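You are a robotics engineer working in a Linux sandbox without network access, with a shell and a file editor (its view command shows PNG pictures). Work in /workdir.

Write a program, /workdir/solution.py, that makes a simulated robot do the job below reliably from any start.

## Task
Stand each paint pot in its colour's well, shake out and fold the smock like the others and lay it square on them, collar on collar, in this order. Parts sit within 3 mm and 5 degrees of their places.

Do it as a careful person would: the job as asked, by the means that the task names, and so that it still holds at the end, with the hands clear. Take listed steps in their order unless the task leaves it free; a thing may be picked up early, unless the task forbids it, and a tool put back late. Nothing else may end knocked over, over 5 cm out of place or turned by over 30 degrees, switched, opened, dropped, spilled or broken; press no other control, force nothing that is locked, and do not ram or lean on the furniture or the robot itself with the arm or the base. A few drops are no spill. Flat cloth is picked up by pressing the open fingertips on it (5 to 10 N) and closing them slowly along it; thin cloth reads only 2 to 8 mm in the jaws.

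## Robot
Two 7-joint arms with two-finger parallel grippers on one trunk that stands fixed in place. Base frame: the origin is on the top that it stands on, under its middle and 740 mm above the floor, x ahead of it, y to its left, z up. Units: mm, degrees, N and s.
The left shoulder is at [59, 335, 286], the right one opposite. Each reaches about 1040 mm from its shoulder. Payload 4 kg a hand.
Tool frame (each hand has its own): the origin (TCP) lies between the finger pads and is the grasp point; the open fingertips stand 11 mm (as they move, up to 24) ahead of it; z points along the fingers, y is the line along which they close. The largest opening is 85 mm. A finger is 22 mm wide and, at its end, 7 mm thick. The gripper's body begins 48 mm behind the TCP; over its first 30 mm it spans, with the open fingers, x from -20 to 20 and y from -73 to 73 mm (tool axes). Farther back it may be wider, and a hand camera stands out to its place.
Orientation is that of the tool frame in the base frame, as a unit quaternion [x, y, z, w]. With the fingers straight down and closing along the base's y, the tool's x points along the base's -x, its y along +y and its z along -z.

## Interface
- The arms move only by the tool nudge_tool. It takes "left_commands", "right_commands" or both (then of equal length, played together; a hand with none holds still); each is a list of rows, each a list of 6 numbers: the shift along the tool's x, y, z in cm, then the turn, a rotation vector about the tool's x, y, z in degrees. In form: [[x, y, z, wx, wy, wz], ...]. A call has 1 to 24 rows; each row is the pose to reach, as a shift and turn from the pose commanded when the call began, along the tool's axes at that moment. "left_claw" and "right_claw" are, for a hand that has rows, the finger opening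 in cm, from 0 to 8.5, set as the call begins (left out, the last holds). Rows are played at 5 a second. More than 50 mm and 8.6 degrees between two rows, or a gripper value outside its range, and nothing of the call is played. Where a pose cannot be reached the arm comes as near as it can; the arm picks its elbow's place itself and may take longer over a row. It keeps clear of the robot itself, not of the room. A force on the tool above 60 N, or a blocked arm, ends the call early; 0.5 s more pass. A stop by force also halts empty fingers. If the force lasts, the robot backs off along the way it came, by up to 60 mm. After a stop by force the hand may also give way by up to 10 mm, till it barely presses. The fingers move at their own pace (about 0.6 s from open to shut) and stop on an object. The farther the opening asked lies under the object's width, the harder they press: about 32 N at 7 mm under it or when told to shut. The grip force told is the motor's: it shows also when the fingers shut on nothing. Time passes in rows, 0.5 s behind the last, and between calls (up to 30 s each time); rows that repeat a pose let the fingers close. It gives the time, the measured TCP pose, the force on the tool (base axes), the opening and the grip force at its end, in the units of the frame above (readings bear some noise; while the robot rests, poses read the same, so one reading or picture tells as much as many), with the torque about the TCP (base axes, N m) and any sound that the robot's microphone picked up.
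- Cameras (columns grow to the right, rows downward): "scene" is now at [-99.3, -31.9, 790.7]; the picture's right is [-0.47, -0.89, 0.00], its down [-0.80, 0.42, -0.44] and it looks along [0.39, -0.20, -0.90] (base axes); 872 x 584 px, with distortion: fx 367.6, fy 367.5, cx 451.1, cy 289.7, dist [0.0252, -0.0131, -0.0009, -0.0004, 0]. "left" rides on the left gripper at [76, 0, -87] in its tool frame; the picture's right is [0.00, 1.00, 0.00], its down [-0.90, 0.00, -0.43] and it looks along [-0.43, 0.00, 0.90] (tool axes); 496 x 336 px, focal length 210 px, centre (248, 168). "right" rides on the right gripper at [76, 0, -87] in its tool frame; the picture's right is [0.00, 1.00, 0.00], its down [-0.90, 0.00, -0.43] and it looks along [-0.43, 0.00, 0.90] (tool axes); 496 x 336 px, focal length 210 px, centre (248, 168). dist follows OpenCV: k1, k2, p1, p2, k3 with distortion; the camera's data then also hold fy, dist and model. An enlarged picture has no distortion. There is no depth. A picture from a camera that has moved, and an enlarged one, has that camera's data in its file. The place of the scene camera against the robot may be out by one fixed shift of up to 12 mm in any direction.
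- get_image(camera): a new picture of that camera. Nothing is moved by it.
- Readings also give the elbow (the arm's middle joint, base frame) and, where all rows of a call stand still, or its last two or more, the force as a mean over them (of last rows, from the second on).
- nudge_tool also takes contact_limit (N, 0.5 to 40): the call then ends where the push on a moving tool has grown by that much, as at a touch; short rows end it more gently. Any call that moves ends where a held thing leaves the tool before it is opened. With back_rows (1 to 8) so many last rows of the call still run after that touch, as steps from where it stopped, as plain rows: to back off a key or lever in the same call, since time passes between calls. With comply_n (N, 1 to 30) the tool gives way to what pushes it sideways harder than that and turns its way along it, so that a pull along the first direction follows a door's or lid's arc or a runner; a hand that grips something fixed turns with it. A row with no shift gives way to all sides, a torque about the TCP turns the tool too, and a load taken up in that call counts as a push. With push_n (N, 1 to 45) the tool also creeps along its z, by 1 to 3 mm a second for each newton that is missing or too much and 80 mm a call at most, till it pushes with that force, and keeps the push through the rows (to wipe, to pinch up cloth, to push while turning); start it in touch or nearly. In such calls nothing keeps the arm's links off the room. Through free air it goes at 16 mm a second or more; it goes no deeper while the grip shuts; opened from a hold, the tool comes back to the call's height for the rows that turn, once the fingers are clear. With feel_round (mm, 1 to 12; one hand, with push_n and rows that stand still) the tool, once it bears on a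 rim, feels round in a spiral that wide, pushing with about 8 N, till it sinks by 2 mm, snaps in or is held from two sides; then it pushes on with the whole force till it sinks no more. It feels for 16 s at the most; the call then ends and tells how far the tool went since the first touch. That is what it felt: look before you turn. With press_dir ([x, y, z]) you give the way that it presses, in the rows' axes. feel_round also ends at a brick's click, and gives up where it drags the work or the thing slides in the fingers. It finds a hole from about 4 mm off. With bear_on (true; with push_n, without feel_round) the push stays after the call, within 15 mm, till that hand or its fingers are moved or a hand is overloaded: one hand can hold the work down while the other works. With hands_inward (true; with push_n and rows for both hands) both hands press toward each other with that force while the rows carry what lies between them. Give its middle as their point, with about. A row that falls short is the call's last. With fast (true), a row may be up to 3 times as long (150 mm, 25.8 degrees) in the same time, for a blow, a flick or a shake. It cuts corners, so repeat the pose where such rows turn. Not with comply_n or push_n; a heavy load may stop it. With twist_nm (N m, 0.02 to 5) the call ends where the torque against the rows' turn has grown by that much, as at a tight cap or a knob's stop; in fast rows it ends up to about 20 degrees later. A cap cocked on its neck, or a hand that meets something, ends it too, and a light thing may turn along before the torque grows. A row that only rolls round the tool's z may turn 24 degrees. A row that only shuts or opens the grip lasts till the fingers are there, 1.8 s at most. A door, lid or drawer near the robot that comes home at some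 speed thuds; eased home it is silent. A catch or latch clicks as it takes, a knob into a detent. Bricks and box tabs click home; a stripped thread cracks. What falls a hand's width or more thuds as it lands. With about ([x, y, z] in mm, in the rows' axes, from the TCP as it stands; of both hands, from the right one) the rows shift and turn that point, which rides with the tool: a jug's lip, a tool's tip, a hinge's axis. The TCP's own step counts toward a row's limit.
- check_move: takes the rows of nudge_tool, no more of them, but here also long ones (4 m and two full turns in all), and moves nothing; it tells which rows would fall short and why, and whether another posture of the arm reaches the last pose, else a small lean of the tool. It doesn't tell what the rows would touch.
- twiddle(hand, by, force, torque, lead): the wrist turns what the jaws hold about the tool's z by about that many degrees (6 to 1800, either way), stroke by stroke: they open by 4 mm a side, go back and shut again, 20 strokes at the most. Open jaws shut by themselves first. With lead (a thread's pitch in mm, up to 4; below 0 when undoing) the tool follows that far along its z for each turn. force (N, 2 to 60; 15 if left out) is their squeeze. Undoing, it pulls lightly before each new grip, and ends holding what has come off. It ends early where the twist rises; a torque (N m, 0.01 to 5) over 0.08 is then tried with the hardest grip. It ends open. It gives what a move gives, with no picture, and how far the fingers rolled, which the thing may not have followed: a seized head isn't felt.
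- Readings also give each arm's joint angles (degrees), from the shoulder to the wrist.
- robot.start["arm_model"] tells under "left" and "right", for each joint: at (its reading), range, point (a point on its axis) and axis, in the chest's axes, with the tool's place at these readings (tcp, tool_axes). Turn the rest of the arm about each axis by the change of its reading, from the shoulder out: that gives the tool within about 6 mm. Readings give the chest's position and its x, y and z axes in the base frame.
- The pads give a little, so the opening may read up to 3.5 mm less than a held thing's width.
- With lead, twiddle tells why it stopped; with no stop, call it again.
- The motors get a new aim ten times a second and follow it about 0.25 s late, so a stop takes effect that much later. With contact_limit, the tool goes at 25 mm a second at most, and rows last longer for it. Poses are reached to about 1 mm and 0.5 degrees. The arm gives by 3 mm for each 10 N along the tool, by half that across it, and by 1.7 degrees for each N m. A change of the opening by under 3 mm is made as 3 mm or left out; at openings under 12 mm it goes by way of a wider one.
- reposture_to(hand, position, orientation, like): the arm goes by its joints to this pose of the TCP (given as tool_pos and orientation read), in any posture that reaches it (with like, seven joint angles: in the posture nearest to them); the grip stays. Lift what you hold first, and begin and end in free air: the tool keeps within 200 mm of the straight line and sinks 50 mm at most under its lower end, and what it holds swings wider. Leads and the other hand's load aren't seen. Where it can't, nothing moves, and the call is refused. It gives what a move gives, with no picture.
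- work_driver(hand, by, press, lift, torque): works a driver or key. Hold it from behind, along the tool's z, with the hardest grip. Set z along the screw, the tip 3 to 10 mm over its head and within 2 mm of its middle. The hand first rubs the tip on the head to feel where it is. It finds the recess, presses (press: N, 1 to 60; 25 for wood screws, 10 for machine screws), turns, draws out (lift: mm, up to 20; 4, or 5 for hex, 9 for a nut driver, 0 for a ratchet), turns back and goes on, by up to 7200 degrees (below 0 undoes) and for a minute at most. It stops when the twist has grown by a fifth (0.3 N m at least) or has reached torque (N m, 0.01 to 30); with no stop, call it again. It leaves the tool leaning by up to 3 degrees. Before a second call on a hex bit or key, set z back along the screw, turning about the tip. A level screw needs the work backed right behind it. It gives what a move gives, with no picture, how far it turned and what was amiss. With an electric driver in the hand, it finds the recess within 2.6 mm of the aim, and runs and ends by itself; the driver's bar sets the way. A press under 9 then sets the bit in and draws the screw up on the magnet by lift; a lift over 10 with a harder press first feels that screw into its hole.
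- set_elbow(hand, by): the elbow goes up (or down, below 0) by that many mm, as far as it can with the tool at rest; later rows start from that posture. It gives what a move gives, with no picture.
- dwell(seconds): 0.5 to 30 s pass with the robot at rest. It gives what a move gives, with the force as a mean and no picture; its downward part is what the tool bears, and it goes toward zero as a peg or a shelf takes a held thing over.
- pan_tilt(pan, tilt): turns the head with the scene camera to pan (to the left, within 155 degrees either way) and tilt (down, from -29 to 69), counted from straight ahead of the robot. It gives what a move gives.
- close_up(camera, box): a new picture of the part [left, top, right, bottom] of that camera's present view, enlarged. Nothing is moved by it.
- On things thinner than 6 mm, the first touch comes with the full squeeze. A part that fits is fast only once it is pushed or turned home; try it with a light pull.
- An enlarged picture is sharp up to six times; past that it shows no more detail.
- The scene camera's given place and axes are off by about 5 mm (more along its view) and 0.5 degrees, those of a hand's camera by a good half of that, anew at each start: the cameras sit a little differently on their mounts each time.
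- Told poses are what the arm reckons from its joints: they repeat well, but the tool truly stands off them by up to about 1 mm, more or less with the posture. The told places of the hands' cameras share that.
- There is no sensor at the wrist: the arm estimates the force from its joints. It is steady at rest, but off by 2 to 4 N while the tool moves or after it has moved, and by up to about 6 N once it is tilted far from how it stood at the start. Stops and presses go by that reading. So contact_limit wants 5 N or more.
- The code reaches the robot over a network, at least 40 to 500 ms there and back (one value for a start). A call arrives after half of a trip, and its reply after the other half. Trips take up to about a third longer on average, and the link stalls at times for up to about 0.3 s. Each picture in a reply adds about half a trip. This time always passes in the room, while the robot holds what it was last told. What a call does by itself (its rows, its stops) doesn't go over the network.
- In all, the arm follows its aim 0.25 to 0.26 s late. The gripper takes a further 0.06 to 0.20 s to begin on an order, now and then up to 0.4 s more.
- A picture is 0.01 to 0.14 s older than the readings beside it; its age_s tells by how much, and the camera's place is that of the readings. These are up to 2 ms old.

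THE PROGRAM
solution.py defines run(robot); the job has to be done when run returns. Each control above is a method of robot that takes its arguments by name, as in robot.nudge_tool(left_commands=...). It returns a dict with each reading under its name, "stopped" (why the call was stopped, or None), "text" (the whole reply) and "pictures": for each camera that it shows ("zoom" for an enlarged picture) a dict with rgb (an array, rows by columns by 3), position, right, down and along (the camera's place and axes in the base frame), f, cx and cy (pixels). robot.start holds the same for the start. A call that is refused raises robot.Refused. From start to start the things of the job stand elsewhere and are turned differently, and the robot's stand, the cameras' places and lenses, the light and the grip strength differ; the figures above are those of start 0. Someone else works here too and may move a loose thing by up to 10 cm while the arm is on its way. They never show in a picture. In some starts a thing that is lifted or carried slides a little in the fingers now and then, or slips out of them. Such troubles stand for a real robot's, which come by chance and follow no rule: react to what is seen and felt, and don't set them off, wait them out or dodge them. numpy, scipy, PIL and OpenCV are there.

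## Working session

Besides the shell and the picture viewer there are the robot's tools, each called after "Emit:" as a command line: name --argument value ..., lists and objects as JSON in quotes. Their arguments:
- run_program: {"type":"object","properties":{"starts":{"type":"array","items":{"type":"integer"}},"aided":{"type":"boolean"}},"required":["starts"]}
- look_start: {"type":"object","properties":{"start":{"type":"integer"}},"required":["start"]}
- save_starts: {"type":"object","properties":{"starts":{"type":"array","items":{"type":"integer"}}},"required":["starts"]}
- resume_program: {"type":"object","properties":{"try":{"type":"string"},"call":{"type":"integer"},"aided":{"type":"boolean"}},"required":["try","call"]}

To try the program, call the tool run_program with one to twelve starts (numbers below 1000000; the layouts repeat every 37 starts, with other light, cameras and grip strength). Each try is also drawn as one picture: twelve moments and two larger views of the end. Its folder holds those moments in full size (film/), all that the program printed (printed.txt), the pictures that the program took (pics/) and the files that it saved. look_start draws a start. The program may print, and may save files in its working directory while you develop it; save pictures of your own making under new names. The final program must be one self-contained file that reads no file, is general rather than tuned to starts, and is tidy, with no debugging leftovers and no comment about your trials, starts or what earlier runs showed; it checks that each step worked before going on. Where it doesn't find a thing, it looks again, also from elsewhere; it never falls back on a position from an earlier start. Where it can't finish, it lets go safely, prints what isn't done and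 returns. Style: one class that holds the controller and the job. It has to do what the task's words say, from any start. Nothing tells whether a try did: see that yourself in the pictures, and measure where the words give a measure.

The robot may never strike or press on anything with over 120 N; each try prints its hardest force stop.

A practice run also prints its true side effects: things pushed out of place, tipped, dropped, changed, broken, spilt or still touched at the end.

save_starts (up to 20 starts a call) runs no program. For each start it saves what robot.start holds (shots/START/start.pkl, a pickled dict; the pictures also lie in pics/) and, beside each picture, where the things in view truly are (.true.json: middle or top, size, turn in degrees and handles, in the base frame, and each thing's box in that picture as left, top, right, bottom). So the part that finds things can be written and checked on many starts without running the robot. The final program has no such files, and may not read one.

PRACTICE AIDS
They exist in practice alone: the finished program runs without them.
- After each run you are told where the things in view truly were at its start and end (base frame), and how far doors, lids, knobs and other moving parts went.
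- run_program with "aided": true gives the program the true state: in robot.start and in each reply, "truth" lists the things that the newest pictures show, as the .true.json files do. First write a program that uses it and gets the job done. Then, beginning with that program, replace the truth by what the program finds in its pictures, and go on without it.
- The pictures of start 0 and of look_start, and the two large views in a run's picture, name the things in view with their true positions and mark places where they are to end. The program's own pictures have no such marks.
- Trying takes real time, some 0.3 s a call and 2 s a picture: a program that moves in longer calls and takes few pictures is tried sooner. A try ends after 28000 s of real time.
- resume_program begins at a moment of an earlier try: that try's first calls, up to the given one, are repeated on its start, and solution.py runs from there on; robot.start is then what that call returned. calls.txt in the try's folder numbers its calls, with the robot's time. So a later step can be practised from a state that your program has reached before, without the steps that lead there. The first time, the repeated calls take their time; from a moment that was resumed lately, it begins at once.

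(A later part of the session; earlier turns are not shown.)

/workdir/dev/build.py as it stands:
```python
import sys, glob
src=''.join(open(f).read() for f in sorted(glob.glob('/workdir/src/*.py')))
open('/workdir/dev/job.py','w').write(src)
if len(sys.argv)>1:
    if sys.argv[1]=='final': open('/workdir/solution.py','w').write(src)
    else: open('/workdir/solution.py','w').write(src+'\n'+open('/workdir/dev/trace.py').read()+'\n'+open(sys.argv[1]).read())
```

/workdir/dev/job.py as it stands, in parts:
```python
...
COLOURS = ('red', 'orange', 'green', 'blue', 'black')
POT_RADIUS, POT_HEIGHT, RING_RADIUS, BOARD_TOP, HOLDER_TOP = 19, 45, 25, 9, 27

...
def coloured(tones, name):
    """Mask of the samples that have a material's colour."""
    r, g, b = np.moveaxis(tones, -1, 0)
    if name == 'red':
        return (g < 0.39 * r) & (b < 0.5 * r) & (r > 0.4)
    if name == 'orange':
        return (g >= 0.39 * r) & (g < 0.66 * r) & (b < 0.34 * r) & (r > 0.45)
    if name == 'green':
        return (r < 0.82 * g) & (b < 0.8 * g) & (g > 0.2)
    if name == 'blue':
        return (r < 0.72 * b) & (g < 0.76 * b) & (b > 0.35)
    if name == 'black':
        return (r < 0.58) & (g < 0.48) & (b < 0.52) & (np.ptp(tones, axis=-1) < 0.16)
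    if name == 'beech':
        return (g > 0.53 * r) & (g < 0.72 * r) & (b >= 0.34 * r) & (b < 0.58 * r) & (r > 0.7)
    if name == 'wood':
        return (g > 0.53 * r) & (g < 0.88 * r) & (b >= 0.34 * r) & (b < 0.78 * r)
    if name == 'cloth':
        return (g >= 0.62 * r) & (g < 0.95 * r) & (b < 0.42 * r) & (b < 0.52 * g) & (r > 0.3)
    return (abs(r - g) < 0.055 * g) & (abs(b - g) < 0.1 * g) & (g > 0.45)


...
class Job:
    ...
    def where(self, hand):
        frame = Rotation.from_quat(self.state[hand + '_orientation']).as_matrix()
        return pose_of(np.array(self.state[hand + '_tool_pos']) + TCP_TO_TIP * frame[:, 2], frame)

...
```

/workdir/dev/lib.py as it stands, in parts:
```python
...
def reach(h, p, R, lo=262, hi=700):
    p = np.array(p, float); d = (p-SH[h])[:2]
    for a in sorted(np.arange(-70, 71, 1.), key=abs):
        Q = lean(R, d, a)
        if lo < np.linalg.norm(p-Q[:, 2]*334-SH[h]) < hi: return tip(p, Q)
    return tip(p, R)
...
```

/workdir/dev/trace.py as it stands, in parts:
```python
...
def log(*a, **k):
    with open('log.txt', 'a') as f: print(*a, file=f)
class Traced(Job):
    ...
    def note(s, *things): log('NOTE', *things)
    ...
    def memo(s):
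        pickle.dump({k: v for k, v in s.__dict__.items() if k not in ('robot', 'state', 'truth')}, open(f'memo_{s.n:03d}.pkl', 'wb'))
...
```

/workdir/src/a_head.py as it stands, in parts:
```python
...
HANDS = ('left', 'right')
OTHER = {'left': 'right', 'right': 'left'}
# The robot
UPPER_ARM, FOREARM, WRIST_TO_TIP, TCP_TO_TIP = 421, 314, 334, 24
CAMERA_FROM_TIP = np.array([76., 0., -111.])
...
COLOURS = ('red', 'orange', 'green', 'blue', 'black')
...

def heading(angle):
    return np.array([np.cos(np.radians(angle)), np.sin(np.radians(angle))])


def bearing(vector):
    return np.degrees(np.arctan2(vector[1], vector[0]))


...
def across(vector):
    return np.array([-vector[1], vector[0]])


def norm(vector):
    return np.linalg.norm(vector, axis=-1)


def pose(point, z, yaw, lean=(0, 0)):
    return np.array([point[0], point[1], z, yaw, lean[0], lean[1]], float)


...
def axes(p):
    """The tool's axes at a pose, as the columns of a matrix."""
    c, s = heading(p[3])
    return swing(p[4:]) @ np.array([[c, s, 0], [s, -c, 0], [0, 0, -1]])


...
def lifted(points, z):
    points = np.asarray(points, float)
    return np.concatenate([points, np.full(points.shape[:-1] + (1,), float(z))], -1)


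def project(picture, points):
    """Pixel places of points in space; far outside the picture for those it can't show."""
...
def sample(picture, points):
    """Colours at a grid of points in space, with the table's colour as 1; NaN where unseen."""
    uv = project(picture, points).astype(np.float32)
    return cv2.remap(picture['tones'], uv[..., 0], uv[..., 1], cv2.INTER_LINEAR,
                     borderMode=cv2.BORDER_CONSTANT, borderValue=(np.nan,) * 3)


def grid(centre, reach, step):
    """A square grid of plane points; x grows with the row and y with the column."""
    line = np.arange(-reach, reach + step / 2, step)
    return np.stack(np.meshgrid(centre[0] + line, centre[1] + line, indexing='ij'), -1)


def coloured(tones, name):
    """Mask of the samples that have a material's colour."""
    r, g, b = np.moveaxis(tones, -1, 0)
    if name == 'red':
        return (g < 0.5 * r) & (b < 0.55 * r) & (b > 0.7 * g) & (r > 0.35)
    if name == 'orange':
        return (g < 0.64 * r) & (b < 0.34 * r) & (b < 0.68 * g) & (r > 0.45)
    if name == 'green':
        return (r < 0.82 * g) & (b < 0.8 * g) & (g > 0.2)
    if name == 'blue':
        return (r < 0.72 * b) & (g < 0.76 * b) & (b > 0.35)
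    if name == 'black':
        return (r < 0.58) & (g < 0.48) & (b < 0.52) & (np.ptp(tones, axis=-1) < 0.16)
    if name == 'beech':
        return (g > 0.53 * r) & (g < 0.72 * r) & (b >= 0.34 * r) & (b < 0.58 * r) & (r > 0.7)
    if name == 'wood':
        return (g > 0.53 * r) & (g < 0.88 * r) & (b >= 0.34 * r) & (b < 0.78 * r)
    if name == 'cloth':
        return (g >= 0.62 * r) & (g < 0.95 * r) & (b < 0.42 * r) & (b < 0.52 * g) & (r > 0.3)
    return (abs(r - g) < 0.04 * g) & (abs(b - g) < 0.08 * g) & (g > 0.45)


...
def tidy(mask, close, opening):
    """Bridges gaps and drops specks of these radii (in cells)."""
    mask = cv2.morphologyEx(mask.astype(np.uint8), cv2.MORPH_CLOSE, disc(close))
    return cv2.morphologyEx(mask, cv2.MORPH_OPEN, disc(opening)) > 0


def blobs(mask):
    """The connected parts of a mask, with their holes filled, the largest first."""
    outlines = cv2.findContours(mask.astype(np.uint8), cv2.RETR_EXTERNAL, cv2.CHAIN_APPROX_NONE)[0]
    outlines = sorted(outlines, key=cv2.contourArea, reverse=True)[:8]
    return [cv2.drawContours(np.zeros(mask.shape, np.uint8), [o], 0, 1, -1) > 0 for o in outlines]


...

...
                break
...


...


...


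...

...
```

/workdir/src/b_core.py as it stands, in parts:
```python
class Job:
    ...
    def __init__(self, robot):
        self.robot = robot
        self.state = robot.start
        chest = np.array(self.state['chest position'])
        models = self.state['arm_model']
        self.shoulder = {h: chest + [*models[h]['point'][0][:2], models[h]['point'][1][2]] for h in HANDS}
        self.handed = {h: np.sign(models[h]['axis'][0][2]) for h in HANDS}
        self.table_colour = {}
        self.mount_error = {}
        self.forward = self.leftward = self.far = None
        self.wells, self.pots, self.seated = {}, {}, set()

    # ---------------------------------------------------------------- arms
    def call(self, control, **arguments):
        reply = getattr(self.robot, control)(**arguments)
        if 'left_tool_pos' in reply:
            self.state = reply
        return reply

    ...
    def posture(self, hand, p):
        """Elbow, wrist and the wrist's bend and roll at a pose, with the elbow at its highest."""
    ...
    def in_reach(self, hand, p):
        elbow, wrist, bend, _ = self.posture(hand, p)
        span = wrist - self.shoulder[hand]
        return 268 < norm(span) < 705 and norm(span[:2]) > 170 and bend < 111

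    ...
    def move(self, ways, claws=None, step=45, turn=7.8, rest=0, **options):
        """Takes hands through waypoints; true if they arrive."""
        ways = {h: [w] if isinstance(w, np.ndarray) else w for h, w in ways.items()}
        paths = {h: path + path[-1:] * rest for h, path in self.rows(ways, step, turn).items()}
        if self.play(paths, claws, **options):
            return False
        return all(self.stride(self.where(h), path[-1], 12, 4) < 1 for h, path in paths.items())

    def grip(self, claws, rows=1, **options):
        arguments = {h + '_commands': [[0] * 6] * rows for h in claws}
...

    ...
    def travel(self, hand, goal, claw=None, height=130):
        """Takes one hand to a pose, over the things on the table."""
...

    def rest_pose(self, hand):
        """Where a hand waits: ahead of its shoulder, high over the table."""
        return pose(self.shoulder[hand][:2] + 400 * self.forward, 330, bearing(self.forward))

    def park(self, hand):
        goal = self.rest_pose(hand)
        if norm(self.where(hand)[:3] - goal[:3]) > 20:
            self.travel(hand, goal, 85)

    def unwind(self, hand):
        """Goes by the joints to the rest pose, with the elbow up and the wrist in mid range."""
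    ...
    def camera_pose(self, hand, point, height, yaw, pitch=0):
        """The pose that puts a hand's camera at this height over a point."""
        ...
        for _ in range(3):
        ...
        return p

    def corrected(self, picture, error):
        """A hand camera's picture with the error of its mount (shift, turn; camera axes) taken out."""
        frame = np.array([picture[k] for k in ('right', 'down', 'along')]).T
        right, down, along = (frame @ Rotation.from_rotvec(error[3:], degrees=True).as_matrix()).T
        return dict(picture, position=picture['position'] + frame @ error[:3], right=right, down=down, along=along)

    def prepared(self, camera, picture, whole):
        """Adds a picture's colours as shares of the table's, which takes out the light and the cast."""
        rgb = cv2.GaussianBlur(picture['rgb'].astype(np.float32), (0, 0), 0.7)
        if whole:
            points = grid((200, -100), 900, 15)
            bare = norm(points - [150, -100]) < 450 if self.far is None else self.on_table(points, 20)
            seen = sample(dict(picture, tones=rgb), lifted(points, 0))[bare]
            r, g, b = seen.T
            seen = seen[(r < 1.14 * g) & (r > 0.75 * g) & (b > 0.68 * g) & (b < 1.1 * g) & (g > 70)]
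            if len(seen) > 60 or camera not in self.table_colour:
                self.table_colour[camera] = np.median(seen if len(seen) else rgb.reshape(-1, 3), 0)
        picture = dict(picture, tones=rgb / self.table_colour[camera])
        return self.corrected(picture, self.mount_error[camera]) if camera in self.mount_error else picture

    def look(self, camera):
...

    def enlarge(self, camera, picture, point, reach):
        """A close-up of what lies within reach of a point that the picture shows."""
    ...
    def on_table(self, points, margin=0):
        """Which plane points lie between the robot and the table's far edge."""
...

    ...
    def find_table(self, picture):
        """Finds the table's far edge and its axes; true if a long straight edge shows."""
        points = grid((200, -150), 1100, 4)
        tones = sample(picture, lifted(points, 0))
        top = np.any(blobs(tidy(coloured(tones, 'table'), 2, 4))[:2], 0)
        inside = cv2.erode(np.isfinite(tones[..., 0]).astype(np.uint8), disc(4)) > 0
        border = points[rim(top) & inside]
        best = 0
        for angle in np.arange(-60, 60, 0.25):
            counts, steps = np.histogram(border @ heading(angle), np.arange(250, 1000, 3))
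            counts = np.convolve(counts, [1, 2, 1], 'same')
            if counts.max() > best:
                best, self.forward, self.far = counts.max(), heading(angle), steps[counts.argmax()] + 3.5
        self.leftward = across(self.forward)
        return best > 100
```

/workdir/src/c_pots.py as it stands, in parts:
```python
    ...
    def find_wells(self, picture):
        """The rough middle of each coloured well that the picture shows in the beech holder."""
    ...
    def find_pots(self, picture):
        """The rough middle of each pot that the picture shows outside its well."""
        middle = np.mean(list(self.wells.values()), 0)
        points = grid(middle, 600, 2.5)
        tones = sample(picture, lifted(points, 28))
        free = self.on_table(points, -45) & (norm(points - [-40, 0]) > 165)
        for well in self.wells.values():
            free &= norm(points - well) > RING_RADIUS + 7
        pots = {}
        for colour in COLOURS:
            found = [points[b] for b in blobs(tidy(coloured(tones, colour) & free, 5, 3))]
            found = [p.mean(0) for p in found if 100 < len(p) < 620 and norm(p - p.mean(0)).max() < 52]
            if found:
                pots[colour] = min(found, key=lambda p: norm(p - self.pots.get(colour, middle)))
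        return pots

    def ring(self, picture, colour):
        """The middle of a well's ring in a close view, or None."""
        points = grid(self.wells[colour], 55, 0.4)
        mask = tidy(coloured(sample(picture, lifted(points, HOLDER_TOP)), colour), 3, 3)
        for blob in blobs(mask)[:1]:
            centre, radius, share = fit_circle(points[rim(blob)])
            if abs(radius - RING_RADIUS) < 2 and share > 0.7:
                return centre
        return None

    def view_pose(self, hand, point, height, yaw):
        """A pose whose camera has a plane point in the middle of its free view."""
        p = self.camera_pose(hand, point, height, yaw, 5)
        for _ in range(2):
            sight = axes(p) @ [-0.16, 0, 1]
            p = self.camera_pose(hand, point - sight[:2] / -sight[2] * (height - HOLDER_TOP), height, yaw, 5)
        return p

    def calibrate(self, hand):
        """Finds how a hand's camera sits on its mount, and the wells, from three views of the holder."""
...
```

View /workdir/dev/v.jpg

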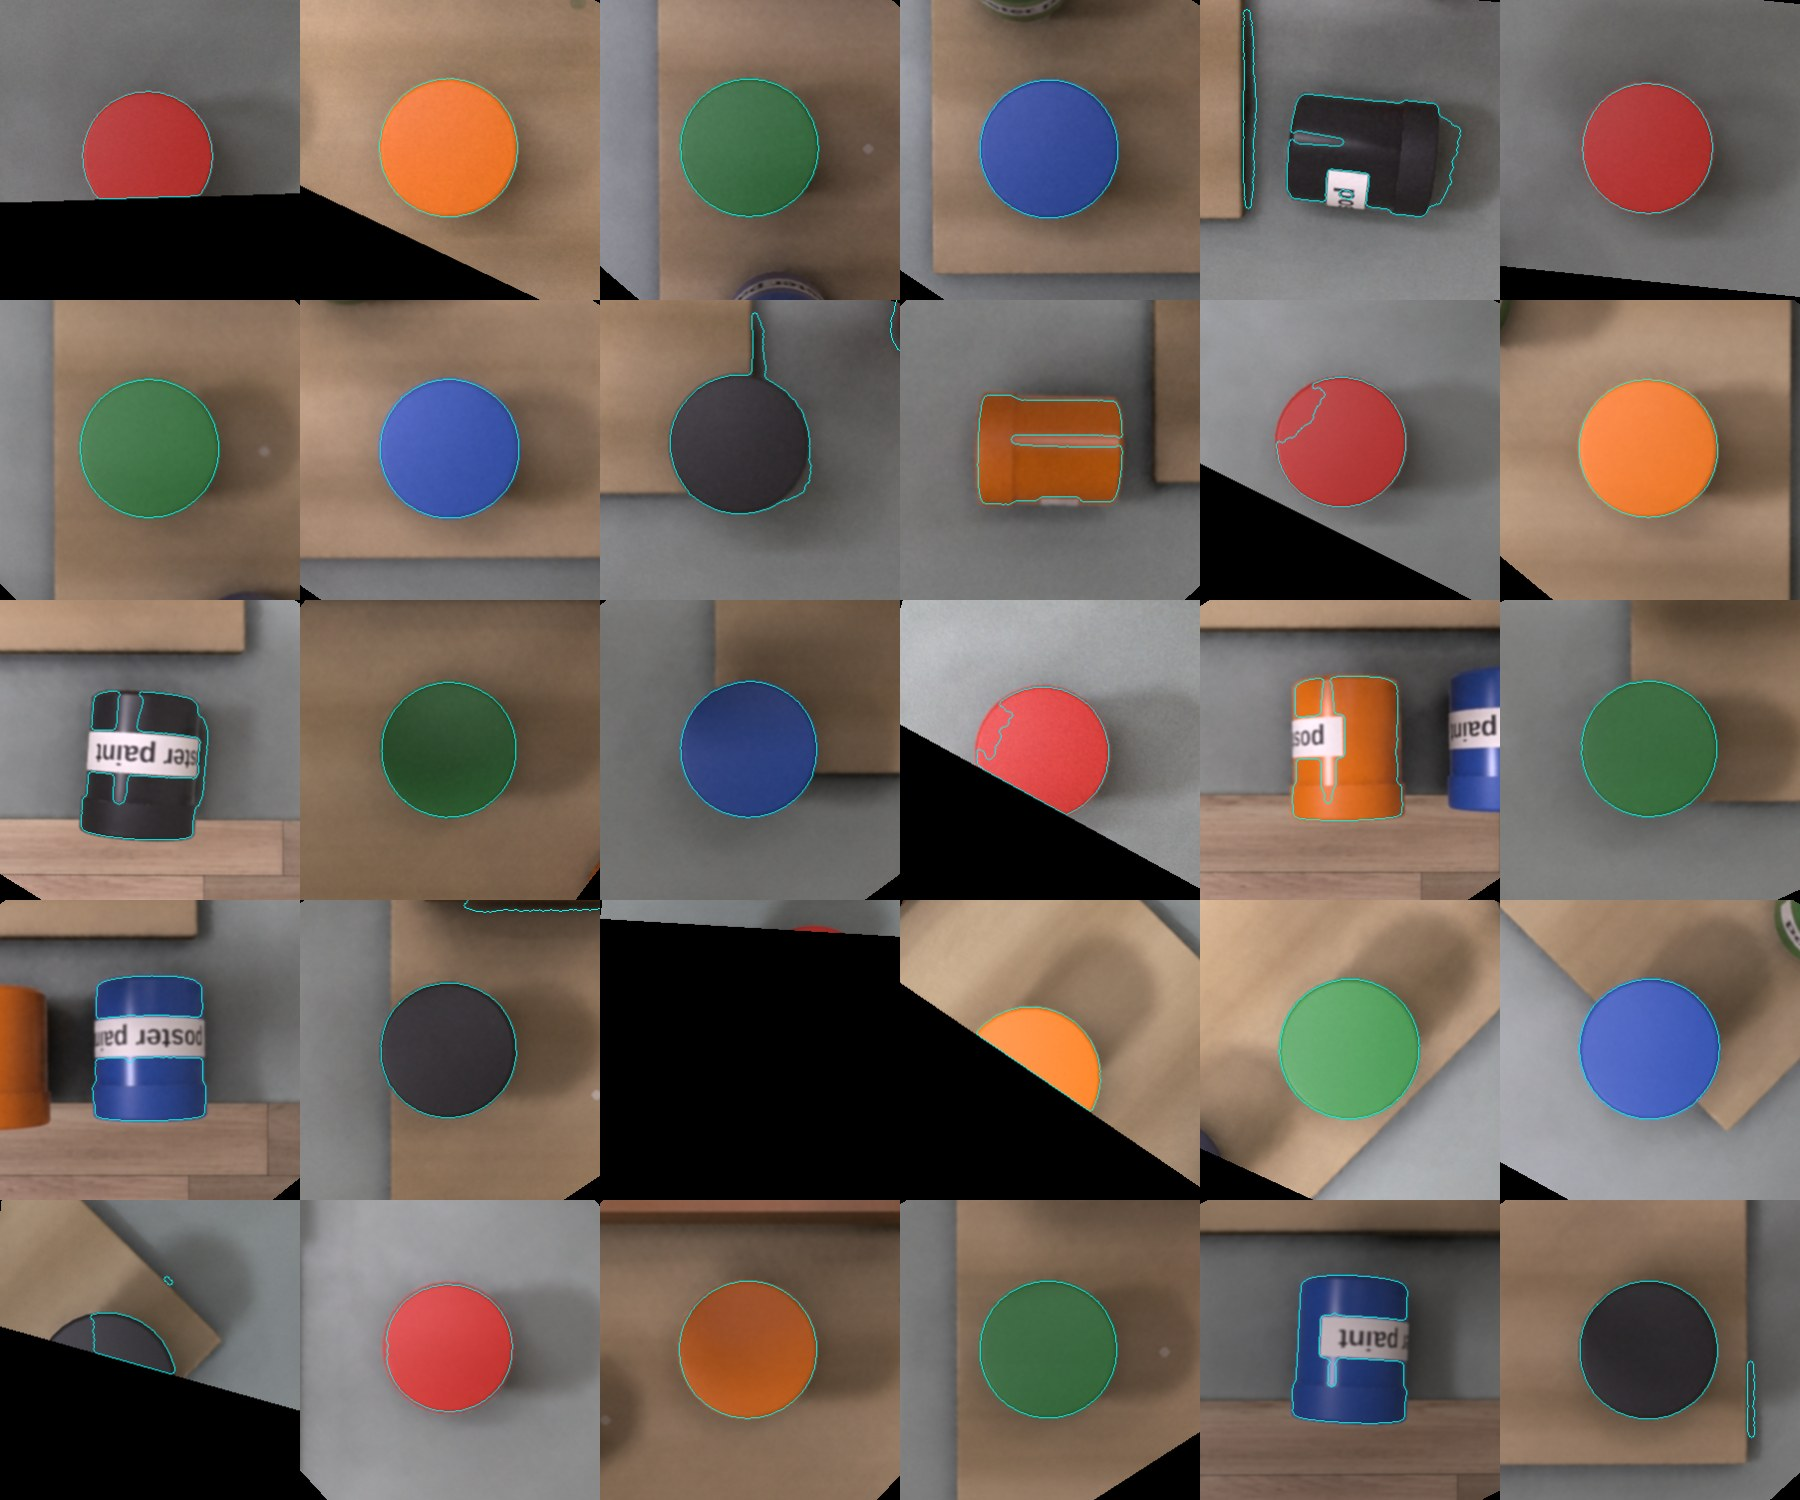

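```bash
cd /workdir; python - <<'E'
a=open('src/a_head.py').read()
a=a.replace("(g < 0.39 * r) & (b < 0.5 * r) & (r > 0.4)","(g < 0.5 * r) & (b < 0.55 * r) & (b > 0.7 * g) & (r > 0.35)")
a=a.replace("(g >= 0.39 * r) & (g < 0.66 * r) & (b < 0.34 * r) & (r > 0.45)","(g < 0.64 * r) & (b < 0.34 * r) & (b < 0.68 * g) & (r > 0.45)")
a=a.replace("(abs(r - g) < 0.055 * g) & (abs(b - g) < 0.1 * g) & (g > 0.45)","(abs(r - g) < 0.04 * g) & (abs(b - g) < 0.08 * g) & (g > 0.45)")
i=a.index("def fit_circle")
a=a[:i]+'''def climb(score, starts, steps, halvings=4):
    """The best of some rows of parameters, improved in ever smaller steps, and its score."""
    starts = np.asarray(starts, float)
    best = starts[score(starts).argmax()]
    moves = np.array(list(itertools.product((0, -1, 1), repeat=len(best)))) * steps
    for _ in range(60):
        scores = score(best + moves)
        best = best + moves[scores.argmax()]
        if scores.argmax() == 0:
            moves, halvings = moves / 2, halvings - 1
            if halvings < 0:
                break
    return best, scores.max()


def contrast(picture, points, normals):
    """How clearly the picture shows an edge along each row of points in space."""
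    steps = [norm(np.log((sample(picture, points + gap * normals) + 0.05)
                         / (sample(picture, points - gap * normals) + 0.05))) for gap in (0.4, 1, 2.5)]
    return np.tanh(np.nan_to_num(steps) * 1.5).mean((0, 2))


def fit_circle(picture, guess, reach, radius, free_height=False):
    """Middle and contrast of a level circle within reach of a guess."""
    normals = lifted(heading(np.arange(0, 360, 7.5)).T, 0)
    return climb(lambda middles: contrast(picture, middles[:, None] + radius * normals, normals),
                 lifted(grid(guess, reach, 2).reshape(-1, 2), guess[2]), [1, 1, 4 * free_height])


def fit_lying_pot(picture, guess):
    """Middle, heading of the lid and contrast of a lying pot that is seen from above."""
    along = np.linspace(-POT_HEIGHT / 2 + 2, POT_HEIGHT / 2 - 1.5, 16)
    radii = np.where(along > POT_HEIGHT / 2 - LID_HEIGHT, LID_RADIUS, POT_RADIUS)
    arc = heading(np.linspace(25, 155, 8)).T
    outline = np.vstack([np.c_[along, side * radii, 0 * along + 2, np.tile([0, side, 0], (16, 1))] for side in (-1, 1)]
                        + [np.c_[np.full(8, end * POT_HEIGHT / 2), radius * arc, np.tile([end, 0, 0], (8, 1))]
                           for end, radius in ((-1, POT_RADIUS - 1), (1, LID_RADIUS - 1))])

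    def score(pots):
        turns = Rotation.from_euler('z', pots[:, 3:], degrees=True).as_matrix().transpose(0, 2, 1)
        return contrast(picture, pots[:, None, :3] + outline[:, :3] @ turns, outline[:, 3:] @ turns)

    starts = [[*point, LID_RADIUS, angle] for point in grid(guess, 6, 3).reshape(-1, 2) for angle in range(0, 180, 9)]
    first = climb(score, starts, [1, 1, 3, 3])
    return max(first, climb(score, [first[0] + [0, 0, 0, 180]], [1, 1, 3, 3]), key=lambda fit: fit[1])
'''
a=a.replace("POT_RADIUS, POT_HEIGHT, RING_RADIUS, BOARD_TOP, HOLDER_TOP = 19, 45, 25, 9, 27","POT_RADIUS, POT_HEIGHT, LID_RADIUS, LID_HEIGHT = 17.8, 45, 18.8, 10.5\nRING_RADIUS, BOARD_TOP, HOLDER_TOP = 25, 9, 27")
open('src/a_head.py','w').write(a)
E
python dev/build.py
cat > dev/t.py <<'E'
import sys,time,glob,pickle; sys.path.insert(0,'/workdir/dev')
from job import *
np.set_printoptions(precision=1,suppress=True,linewidth=200)
for f in sorted(glob.glob('/workdir/runs/022*/*_pot_*.pkl')):
    p=pickle.load(open(f,'rb')); p['tones']=cv2.GaussianBlur(p['rgb'].astype(np.float32),(0,0),0.7)/p['table'][p['hand']]
    t0=time.time()
    a=fit_circle(p,np.r_[p['q'],50],8,LID_RADIUS,True); b=fit_lying_pot(p,p['q'])
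    T=[t for t in p['truth'] if t['name']=='paint pot']; t=min(T,key=lambda t:norm(t['centre'][:2]-p['q'])) if T else dict(centre=[0,0,0],yaw=0,tilt=0)
    print(f[18:],a[0],round(a[1],2),b[0],round(b[1],2),'|',t['centre'],t['yaw'],t['tilt'],round(time.time()-t0,2))
E
python dev/t.py
```

```text
start0/018_pot_red.pkl [324.2 339.7  45. ] 0.62 [326.4 344.6  16.7  42.6] 0.27 | [324.0, 339.0, 23.0] -69.0 0 0.04
start0/023_pot_orange.pkl [324.  198.2  53.5] 0.82 [325.2 203.3   2.3 348.4] 0.35 | [324.0, 198.0, 32.0] -162.0 0 0.04
start0/028_pot_green.pkl [315.1  97.4  53.5] 0.74 [318.2 100.4  15.4 106.1] 0.3 | [315.0, 97.0, 32.0] 100.0 0 0.04
start0/033_pot_blue.pkl [376.4 106.7  53.5] 0.87 [382.5 108.5   2.3 287.6] 0.38 | [376.0, 106.0, 32.0] -87.0 0 0.04
start0/038_pot_black.pkl [397.6 303.3  49.8] 0.45 [397.8 306.8  16.6  84.2] 0.85 | [397.0, 306.0, 19.0] 169.0 88 0.04
start10/018_pot_red.pkl [355.8 284.9  45.2] 0.84 [360.2 286.7  21.2 237. ] 0.31 | [356.0, 285.0, 23.0] 135.0 0 0.03
start10/023_pot_green.pkl [315.3  47.1  54.2] 0.66 [318.3  50.8  18.4 103.9] 0.27 | [315.0, 47.0, 32.0] 100.0 0 0.03
start10/029_pot_blue.pkl [382.  81.  54.] 0.82 [385.6  84.5  19.2 100.3] 0.32 | [382.0, 81.0, 32.0] 75.0 0 0.04
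start10/034_pot_black.pkl [404.  210.7  54. ] 0.84 [397.8 206.9   3.2 301.9] 0.39 | [404.0, 211.0, 32.0] 38.0 0 0.04
start10/051_pot_orange.pkl [411.1 -21.8  66. ] 0.55 [410.9 -22.5  10.6 268.7] 0.79 | [409.0, -22.0, 18.0] 0.0 89 0.04
start11/017_pot_red.pkl [302.9 197.5  45. ] 0.89 [306.  203.2  36.4  62.6] 0.36 | [304.0, 198.0, 23.0] 107.0 0 0.05
start11/023_pot_orange.pkl [352.9  66.4  53.8] 0.77 [356.3  69.5  16.7 106.7] 0.31 | [354.0, 66.0, 32.0] -77.0 0 0.03
start11/028_pot_black.pkl [465.3  80.   14.8] 0.6 [457.9  79.9  17.7 356.2] 0.85 | [459.0, 79.0, 19.0] -94.0 89 0.04
start11/044_pot_green.pkl [301.6  -0.   50.2] 0.82 [303.8   4.3  21.1 111.6] 0.32 | [303.0, 0.0, 32.0] -161.0 0 0.04
start11/049_pot_blue.pkl [409.6 -73.1  50. ] 0.82 [407.9 -68.3  -2.8  20.6] 0.39 | [411.0, -73.0, 32.0] 77.0 0 0.04
start4/017_pot_red.pkl [294.7 199.8  48. ] 0.62 [289.5 202.3  -3.5 239.4] 0.37 | [295.0, 199.0, 23.0] 40.0 0 0.05
start4/032_pot_orange.pkl [510.5   3.2  55.2] 0.53 [510.5  -6.   14.5   1.3] 0.81 | [513.0, -5.0, 18.0] 80.0 88 0.04
start4/037_pot_green.pkl [ 448.6 -129.6   50.5] 0.71 [ 448.7 -122.1   41.9  269.6] 0.32 | [451.0, -128.0, 32.0] 164.0 0 0.04
start4/042_pot_blue.pkl [508.2  37.   56.5] 0.49 [508.   46.2  13.6   0.4] 0.78 | [510.0, 48.0, 18.0] -89.0 88 0.04
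start4/047_pot_black.pkl [ 347.9 -115.5   50.2] 0.89 [ 346.1 -110.3   25.7  270. ] 0.36 | [350.0, -114.0, 32.0] -61.0 0 0.03
start6/018_pot_red.pkl [187.9 290.8  50. ] 0.0 [189.9 292.8  18.8   0. ] 0.0 | [180.0, 313.0, 23.0] -180.0 0 0.02
start6/024_pot_orange.pkl [265.3 186.9  53.5] 0.42 [247.2 203.3  21.2 319.3] 0.26 | [265.0, 187.0, 32.0] 29.0 0 0.04
start6/029_pot_green.pkl [352.  199.5  55.5] 0.73 [353.9 203.9  23.1  39.2] 0.31 | [353.0, 199.0, 32.0] 94.0 0 0.03
start6/034_pot_blue.pkl [396.  138.6  54.8] 0.83 [398.1 144.1   4.9  -7.1] 0.36 | [396.0, 139.0, 32.0] 2.0 0 0.04
start6/039_pot_black.pkl [286.7 281.8  31.5] 0.22 [286.7 277.8   8.5 304.7] 0.28 | [299.0, 267.0, 32.0] 93.0 0 0.05
start8/018_pot_red.pkl [281.7  74.1  42.8] 0.85 [282.4  80.8  39.2  83.8] 0.36 | [283.0, 74.0, 23.0] -9.0 0 0.05
start8/033_pot_orange.pkl [292.1 -64.   52.5] 0.77 [295.1 -60.5  18.1 108.9] 0.29 | [292.0, -63.0, 32.0] -82.0 0 0.03
start8/038_pot_green.pkl [ 315.2 -154.2   52.8] 0.71 [ 316.1 -148.7   28.   279. ] 0.28 | [315.0, -153.0, 32.0] 100.0 0 0.04
start8/043_pot_blue.pkl [ 462.1 -113.7   63.8] 0.5 [ 461.8 -117.6   16.2   -3.2] 0.75 | [462.0, -117.0, 19.0] -96.0 89 0.03
start8/048_pot_black.pkl [380.2 -21.   52.5] 0.91 [380.8 -16.1  22.6  31.7] 0.38 | [380.0, -20.0, 32.0] 83.0 0 0.04
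```

```bash
cd /workdir; python - <<'E'
c=open('src/c_pots.py').read()
c=c[:c.index("    def ring(")]
c=c.replace("""        pots = {}
        for colour in COLOURS:
            found""","""        pots = {}
        for colour in set(COLOURS) - self.seated:
            found""")
c+='''    def survey(self):
        """Finds the table and the wells with the head camera, turning it if need be; true if found."""
        for view in (None, (0, 60), (-30, 55), (25, 55)):
            if view:
                self.call('pan_tilt', pan=view[0], tilt=view[1])
            picture = self.look('scene')
            if self.find_table(picture):
                self.wells = self.find_wells(picture)
                if len(self.wells) == len(COLOURS):
                    return True
        return False

    def holder(self):
        return np.mean(list(self.wells.values()), 0)

    def ring(self, picture, colour):
        """The middle of a well's ring in a close view, or None."""
        centre, clearness = fit_circle(picture, np.r_[self.wells[colour], HOLDER_TOP], 30, RING_RADIUS)
        inside = coloured(sample(picture, lifted(grid(centre, 16, 2), HOLDER_TOP)), colour)
        self.note('ring', colour, centre, round(clearness, 2), inside.mean().round(2))
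        return centre[:2] if clearness > 0.2 and inside.mean() > 0.4 else None

    def calibrate(self, hand):
        """Finds how a hand's camera sits on its mount, and the wells, from three views of the holder."""
        rough = middle = self.holder()
        outward = bearing(middle - self.shoulder[hand][:2])
        sightings = []
        for turn in (-75, 75, 0) if self.posture(hand, self.where(hand))[3] < 0 else (75, -75, 0):
            self.travel(hand, self.view_pose(hand, np.r_[middle, HOLDER_TOP], 290, outward + turn), 85)
            picture = self.enlarge(hand, self.look(hand), np.r_[middle, HOLDER_TOP], 105)
            rings = {colour: self.ring(picture, colour) for colour in COLOURS}
            sightings += [(picture, COLOURS.index(colour), project(picture, np.r_[centre, HOLDER_TOP]))
                          for colour, centre in rings.items() if centre is not None]

        def misfit(unknown):
            wells = lifted(unknown[6:].reshape(-1, 2), HOLDER_TOP)
            off = [(project(self.corrected(picture, unknown[:6]), wells[index]) - pixel) / picture['f'] * 260
                   for picture, index, pixel in sightings]
            return np.concatenate(off + [unknown[:3] / 10, unknown[3:6]])

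        if len(sightings) < 10 or len({index for _, index, _ in sightings}) < len(COLOURS):
            return False
        fit = least_squares(misfit, np.r_[np.zeros(6), np.ravel([self.wells[c] for c in COLOURS])], loss='soft_l1')
        self.wells = dict(zip(COLOURS, fit.x[6:].reshape(-1, 2)))
        if not self.mount_error:
            self.scene_shift = np.r_[self.holder() - rough, 0]
            self.far += self.scene_shift[:2] @ self.forward
        self.mount_error[hand] = fit.x[:6]
        self.note('calibrate', hand, len(sightings), fit.x, np.abs(fit.fun[:-6]).max(), self.scene_shift)
        return True

    def hover(self, hand, point, yaw=None):
        """Brings a hand's camera straight over a point, facing a way that keeps the point in view."""
        outward = bearing(point - self.shoulder[hand][:2])
        yaws = [outward + turn for turn in (0, 50, -50, 90, -90, 130, -130)]
        if yaw is not None:
            yaws.insert(0, yaw)
        poses = [self.camera_pose(hand, point, 215, angle, 5) for angle in yaws]
        poses = [p for p in poses if p[4:] @ heading(p[3]) > 0 and norm(p[:2]) > 125] or poses
        self.travel(hand, min(poses, key=lambda p: max(norm(p[4:]), 12)), 85 if self.width(hand) > 42 else None)
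        return self.look(hand)

    def measure_pot(self, hand, colour):
        """A pot's middle and, if it lies, the heading of its lid; None if it isn't where it was seen."""
        guess = self.pots[colour]
        for _ in range(4):
            picture = self.hover(hand, guess)
            points = grid(guess, 150, 1.5)
            mask = coloured(sample(picture, lifted(points, 35)), colour) & self.on_table(points, -45)
            mask &= norm(points - self.wells[colour]) > RING_RADIUS + 4
            found = [points[b] for b in blobs(tidy(tidy(mask, 1, 3), 7, 5))]
            found = [p.mean(0) for p in found if 200 < len(p) < 2200]
            if not found:
                return None
            guess = min(found, key=lambda p: norm(p - guess))
            if norm(guess - picture['position'][:2]) < 13:
                zoom = self.enlarge(hand, picture, np.r_[guess, 35], 45)
                lid, roundness = fit_circle(zoom, np.r_[guess, POT_HEIGHT + 5], 8, LID_RADIUS, True)
                barrel, straightness = fit_lying_pot(zoom, guess)
                self.note('pot', colour, lid, round(roundness, 2), barrel, round(straightness, 2))
                if max(roundness, straightness) < 0.45:
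                    return None
                if roundness > straightness:
                    top = np.clip(lid[2], POT_HEIGHT, POT_HEIGHT + HOLDER_TOP)
                    return np.r_[lid[:2], top - POT_HEIGHT / 2], None
                under = coloured(sample(zoom, lifted(grid(barrel, 30, 4), 0)), 'wood')
                raised = under.mean() > 0.4 and self.on_table(barrel[:2], 45)
                return np.r_[barrel[:2], LID_RADIUS + BOARD_TOP * raised], barrel[3]
        return None

    # ---------------------------------------------------------------- moving pots

    def room(self, p, opening, colour):
        """How far the hand at a pose stays from the mast and from all pots but one."""
        half = opening / 2
        hand = [[x, side * y, z] for side in (-1, 1) for x, y, z in (
            (-11, half + 3, -1), (11, half + 3, -1), (0, half + 14, -9), (-11, half + 14, -9), (11, half + 14, -9),
            (0, half + 22, -35), (0, 60, -72), (95, 20, -99), (60, 20, -99), (-55, 20, -106), (80, 45, -150))]
        points = p[:3] + hand @ axes(p).T
        others = [self.wells[c] if c in self.seated else self.pots.get(c) for c in COLOURS if c != colour]
        gaps = [np.maximum(norm(points[:, :2] - other) - LID_RADIUS, points[:, 2] - 58).min()
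                for other in others if other is not None]
        return min(gaps + [norm(points[:, :2]).min() - 75])

    def best_pose(self, hand, colour, point, pitch, yaws, opening):
        """Of the poses with the pads on a point, the one with most room and least twist, and its cost."""
        best = (np.inf, None)
        for yaw in yaws:
            p = pose(point, point[2], yaw, heading(yaw) * pitch)
            p[:3] += PAD_TO_TIP * axes(p)[:, 2]
            roll = abs(self.posture(hand, p)[3])
            if roll < 150 and self.in_reach(hand, p) and self.in_reach(hand, p + [0, 0, 70, 0, 0, 0]):
                cost = roll / 30 + 3 * max(0, 9 - self.room(p, opening, colour))
                best = min(best, (cost, p), key=lambda option: option[0])
        return best

    def free_spots(self, colour):
        """Bare places on the table, with room to turn a pot, that both arms reach."""
        spots = grid(self.holder(), 420, 35).reshape(-1, 2)
        beside = abs((spots - self.holder()) @ self.leftward)
        good = self.on_table(spots, 110) & (beside > 210) & (beside < 360) & (norm(spots) > 270)
        good &= (spots - self.holder()) @ self.forward > -60
        for other in set(self.pots) - self.seated - {colour}:
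            good &= norm(spots - self.pots[other]) > 160
        return sorted(spots[good], key=lambda spot: norm(spot - [330, 0]))[:4]

    def routes(self, hand, colour, middle, lid):
        """Ways to bring a pot nearer to its well: cost, pick and place pose, width, and whether it is the well."""
        around = np.arange(0, 360, 15)
        spots = self.free_spots(colour)
        legs = []
        for pitch in (0, 10, -10, 20, -20, 30):
            if lid is None:
                pads = middle + [0, 0, POT_HEIGHT / 2 - 6]
                pick = (pads, pitch, around, 38)
                legs.append((0, pick, (np.r_[self.wells[colour], WELL_FLOOR + POT_HEIGHT - 6], pitch, around), True))
                legs += [(40, pick, (np.r_[spot, POT_HEIGHT - 6], pitch, around), False) for spot in spots[:1]]
            else:
                height = LID_RADIUS + 5 + abs(pitch) / 6
                for turn, width in ((0, 37), (90, POT_HEIGHT)):
                    pick = (middle + [0, 0, height - LID_RADIUS], pitch, [lid + turn, lid + turn + 180], width)
                    for spot in spots[:2]:
                        sideways = bearing(spot - self.shoulder[hand][:2]) + turn + 90
                        legs.append((40 + turn / 45, pick, (np.r_[spot, height], pitch, [sideways, sideways + 180]), False))
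        if lid is not None and middle[2] < LID_RADIUS + 1 and norm(middle[:2] - self.holder()) > 190:
            pick = (middle + np.r_[12 * heading(lid), 3], -35, [lid], 38)
            legs += [(0, pick, (np.r_[spot, POT_HEIGHT / 2 + 12], 55, around), False) for spot in spots]
        for cost, (pads, pitch, yaws, width), place, home in legs:
            first = self.best_pose(hand, colour, pads, pitch, yaws, width + 10)
            second = self.best_pose(hand, colour, *place, width + 8)
            yield cost + abs(pitch) / 3 + first[0] + second[0], first[1], second[1], width, home

    def take_pot(self, hand, pick, width):
        """Grips a pot and lifts it; true if it is in the fingers."""
        back = -axes(pick)[:, 2]
        above = pick + np.r_[back * 45, 0, 0, 0]
        if not (self.travel(hand, above, width + 12, CARRY_HEIGHT) and self.move({hand: pick}, step=12, rest=1)):
            return False
        self.grip({hand: width - 9}, 2)
        return (abs(self.width(hand) - width) < 5
                and self.move({hand: pose(pick, CARRY_HEIGHT, pick[3], pick[4:])}, step=25)
                and abs(self.width(hand) - width) < 5)

    def lower(self, hand, place):
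        """Lowers what a hand holds till it bears; gives how far above the place that is."""
        self.travel(hand, place + [0, 0, 32, 0, 0, 0], height=CARRY_HEIGHT)
        if self.width(hand) > 30:
            self.move({hand: place - [0, 0, 8, 0, 0, 0]}, step=5, contact_limit=7)
        return self.where(hand)[2] - place[2]

    def let_go(self, hand, opening):
        """Opens the fingers a little and draws them back along their own axis."""
        here = self.where(hand)
        self.grip({hand: opening}, 2)
        clear = here - np.r_[axes(here)[:, 2] * 40, 0, 0, 0]
        self.move({hand: [clear, pose(clear, max(clear[2], CARRY_HEIGHT), clear[3], clear[4:])]}, step=30)

    def seat_pot(self, hand, colour, place):
        """Puts the held pot into its well; true if it then stands there."""
        picture = self.hover(hand, self.wells[colour], place[3])
        centre = self.ring(self.enlarge(hand, picture, np.r_[self.wells[colour], HOLDER_TOP], 55), colour)
        if centre is not None:
            place = place + np.r_[centre - self.wells[colour], 0, 0, 0, 0]
            self.wells[colour] = centre
        height = self.lower(hand, place)
        self.note('seat', colour, height)
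        if height > 7 and self.width(hand) > 30:
            self.grip({hand: None}, 3, push_n=8, feel_round=5, press_dir=(axes(place).T @ [0, 0, -1]).tolist())
        held = self.width(hand) > 30
        self.let_go(hand, 46)
        well = np.r_[self.wells[colour], WELL_FLOOR + POT_HEIGHT]
        self.travel(hand, self.camera_pose(hand, well[:2] + 45 * heading(place[3]), 225, place[3]), height=CARRY_HEIGHT)
        lid, roundness = fit_circle(self.enlarge(hand, self.look(hand), well, 40), well, 4, LID_RADIUS, True)
        self.note('seated', colour, lid - well, round(roundness, 2))
        return held and roundness > 0.4 and norm(lid[:2] - well[:2]) < 4.5 and abs(lid[2] - well[2]) < 8

    def look_for_pots(self):
        """Parks both hands and looks for the pots, with the head and then from above with the hands."""
        for hand in HANDS:
            self.park(hand)
        self.pots = self.find_pots(self.look('scene'))
        for hand, aside in (('left', 200), ('right', -200)):
            if len(self.pots) + len(self.seated) < len(COLOURS):
                point = self.holder() + self.spot(120, aside)
                self.travel(hand, self.view_pose(hand, np.r_[point, 0], 520, bearing(self.forward)), 85)
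                self.pots = {**self.find_pots(self.look(hand)), **self.pots}
                self.park(hand)

    def use(self, hand):
        """Makes way for one hand; true once its camera is calibrated."""
        self.park(OTHER[hand])
        return hand in self.mount_error or self.calibrate(hand)

    def advance_pot(self, colour):
        """Takes a pot one move nearer to its well; false if it has to be looked for again."""
        def cheapest(hand, middle, lid):
            route = min(self.routes(hand, colour, middle, lid), key=lambda r: r[0], default=(np.inf,))
            return (route[0] + 4 * (hand != self.last_hand), hand) + route[1:]

        hand = min(cheapest(h, np.r_[self.pots[colour], 27], None) for h in HANDS)[1]
        for _ in HANDS:
            found = self.use(hand) and self.measure_pot(hand, colour)
            if not found:
                return False
            self.last_hand, self.pots[colour] = hand, found[0][:2]
            cost, hand, *route = min(cheapest(h, *found) for h in HANDS)
            if hand == self.last_hand:
                break
        self.note('route', colour, cost, hand, route)
        if cost == np.inf or hand != self.last_hand:
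            return False
        pick, place, width, home = route
        if not self.take_pot(hand, pick, width):
            if self.width(hand) > 10:
                self.move({hand: pick}, step=10, contact_limit=7)
            self.let_go(hand, width + 12)
            return False
        self.pots[colour] = (place[:3] - PAD_TO_TIP * axes(place)[:, 2])[:2]
        if home:
            if self.seat_pot(hand, colour, place):
                self.seated.add(colour)
                del self.pots[colour]
            return colour in self.seated
        self.lower(hand, place)
        self.let_go(hand, width + 14)
        return True

    def stand_pots(self):
        """Stands every pot in its well; true if all are there."""
        self.look_for_pots()
        moves = dict.fromkeys(COLOURS, 0)
        while waiting := [c for c in self.pots if moves[c] < 7]:
            colour = min(waiting, key=lambda c: (moves[c] not in (1, 2), norm(self.pots[c] - self.holder())))
            moves[colour] += 1
            if not self.advance_pot(colour):
                self.look_for_pots()
        return len(self.seated) == len(COLOURS)
'''
open('src/c_pots.py','w').write(c)
b=open('src/b_core.py').read()
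b=b.replace("""    def corrected(""","""    def view_pose(self, hand, point, height, yaw):
        \"\"\"A pose whose camera, at this height, has a point in the middle of its free view.\"\"\"
        p = self.camera_pose(hand, point[:2], height, yaw, 5)
        for _ in range(2):
            sight = axes(p) @ [-0.16, 0, 1]
            p = self.camera_pose(hand, point[:2] + sight[:2] / sight[2] * (height - point[2]), height, yaw, 5)
        return p

    def corrected(""")
b=b.replace("""        return self.corrected(picture, self.mount_error[camera]) if""","""        if camera == 'scene':
            return dict(picture, position=picture['position'] + self.scene_shift)
        return self.corrected(picture, self.mount_error[camera]) if""")
b=b.replace("""        self.mount_error = {}
""","""        self.mount_error = {}
        self.scene_shift = np.zeros(3)
        self.last_hand = 'right'
""")
b=b.replace("self.forward = self.leftward = self.far = None","self.forward = self.leftward = self.far = self.left = None")
b=b.replace("""        self.leftward = across(self.forward)
""","""        self.leftward = across(self.forward)
        bare = tidy(coloured(tones, 'table'), 1, 6) & self.on_table(points, 30)
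        self.left = np.percentile(points[bare] @ self.leftward, 99.5) if bare.any() else 0
""")
i=b.index("    def rest_pose"); k=b.index("    def park")
b=b[:i]+'''    def rest_pose(self, hand):
        """Where a hand waits: high over the table, clear of the pots and of the wall on the left."""
        base = self.shoulder[hand][:2]
        middle = self.holder() @ self.leftward
        side = min(middle + 380, self.left - 150) if hand == 'left' else middle - 420
        offset = np.clip(side - base @ self.leftward, *((-60, 300) if hand == 'left' else (-300, 0)))
        point = base + self.spot(np.sqrt(420 ** 2 - offset ** 2), offset)
        return pose(point, 330, bearing(point - base))

'''+b[k:]
open('src/b_core.py','w').write(b)
a=open('src/a_head.py').read()
a=a.replace("RING_RADIUS, BOARD_TOP, HOLDER_TOP = 25, 9, 27","RING_RADIUS, BOARD_TOP, WELL_FLOOR, HOLDER_TOP = 25, 9, 12, 27\nCARRY_HEIGHT = 105")
a=a.replace("UPPER_ARM, FOREARM, WRIST_TO_TIP, TCP_TO_TIP = 421, 314, 334, 24","UPPER_ARM, FOREARM, WRIST_TO_TIP, TCP_TO_TIP, PAD_TO_TIP = 421, 314, 334, 24, 12")
open('src/a_head.py','w').write(a)
E
cat > dev/p2.py <<'E'
def run(robot):
    j = Traced(robot)
    print(j.survey(), j.left - j.holder() @ j.leftward)
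    for h in HANDS: j.unwind(h)
    print('pots', j.stand_pots())
    for h in HANDS: j.park(h)
    j.look('scene'); j.memo()
E
python dev/build.py dev/p2.py
```

```text
(no output)
```

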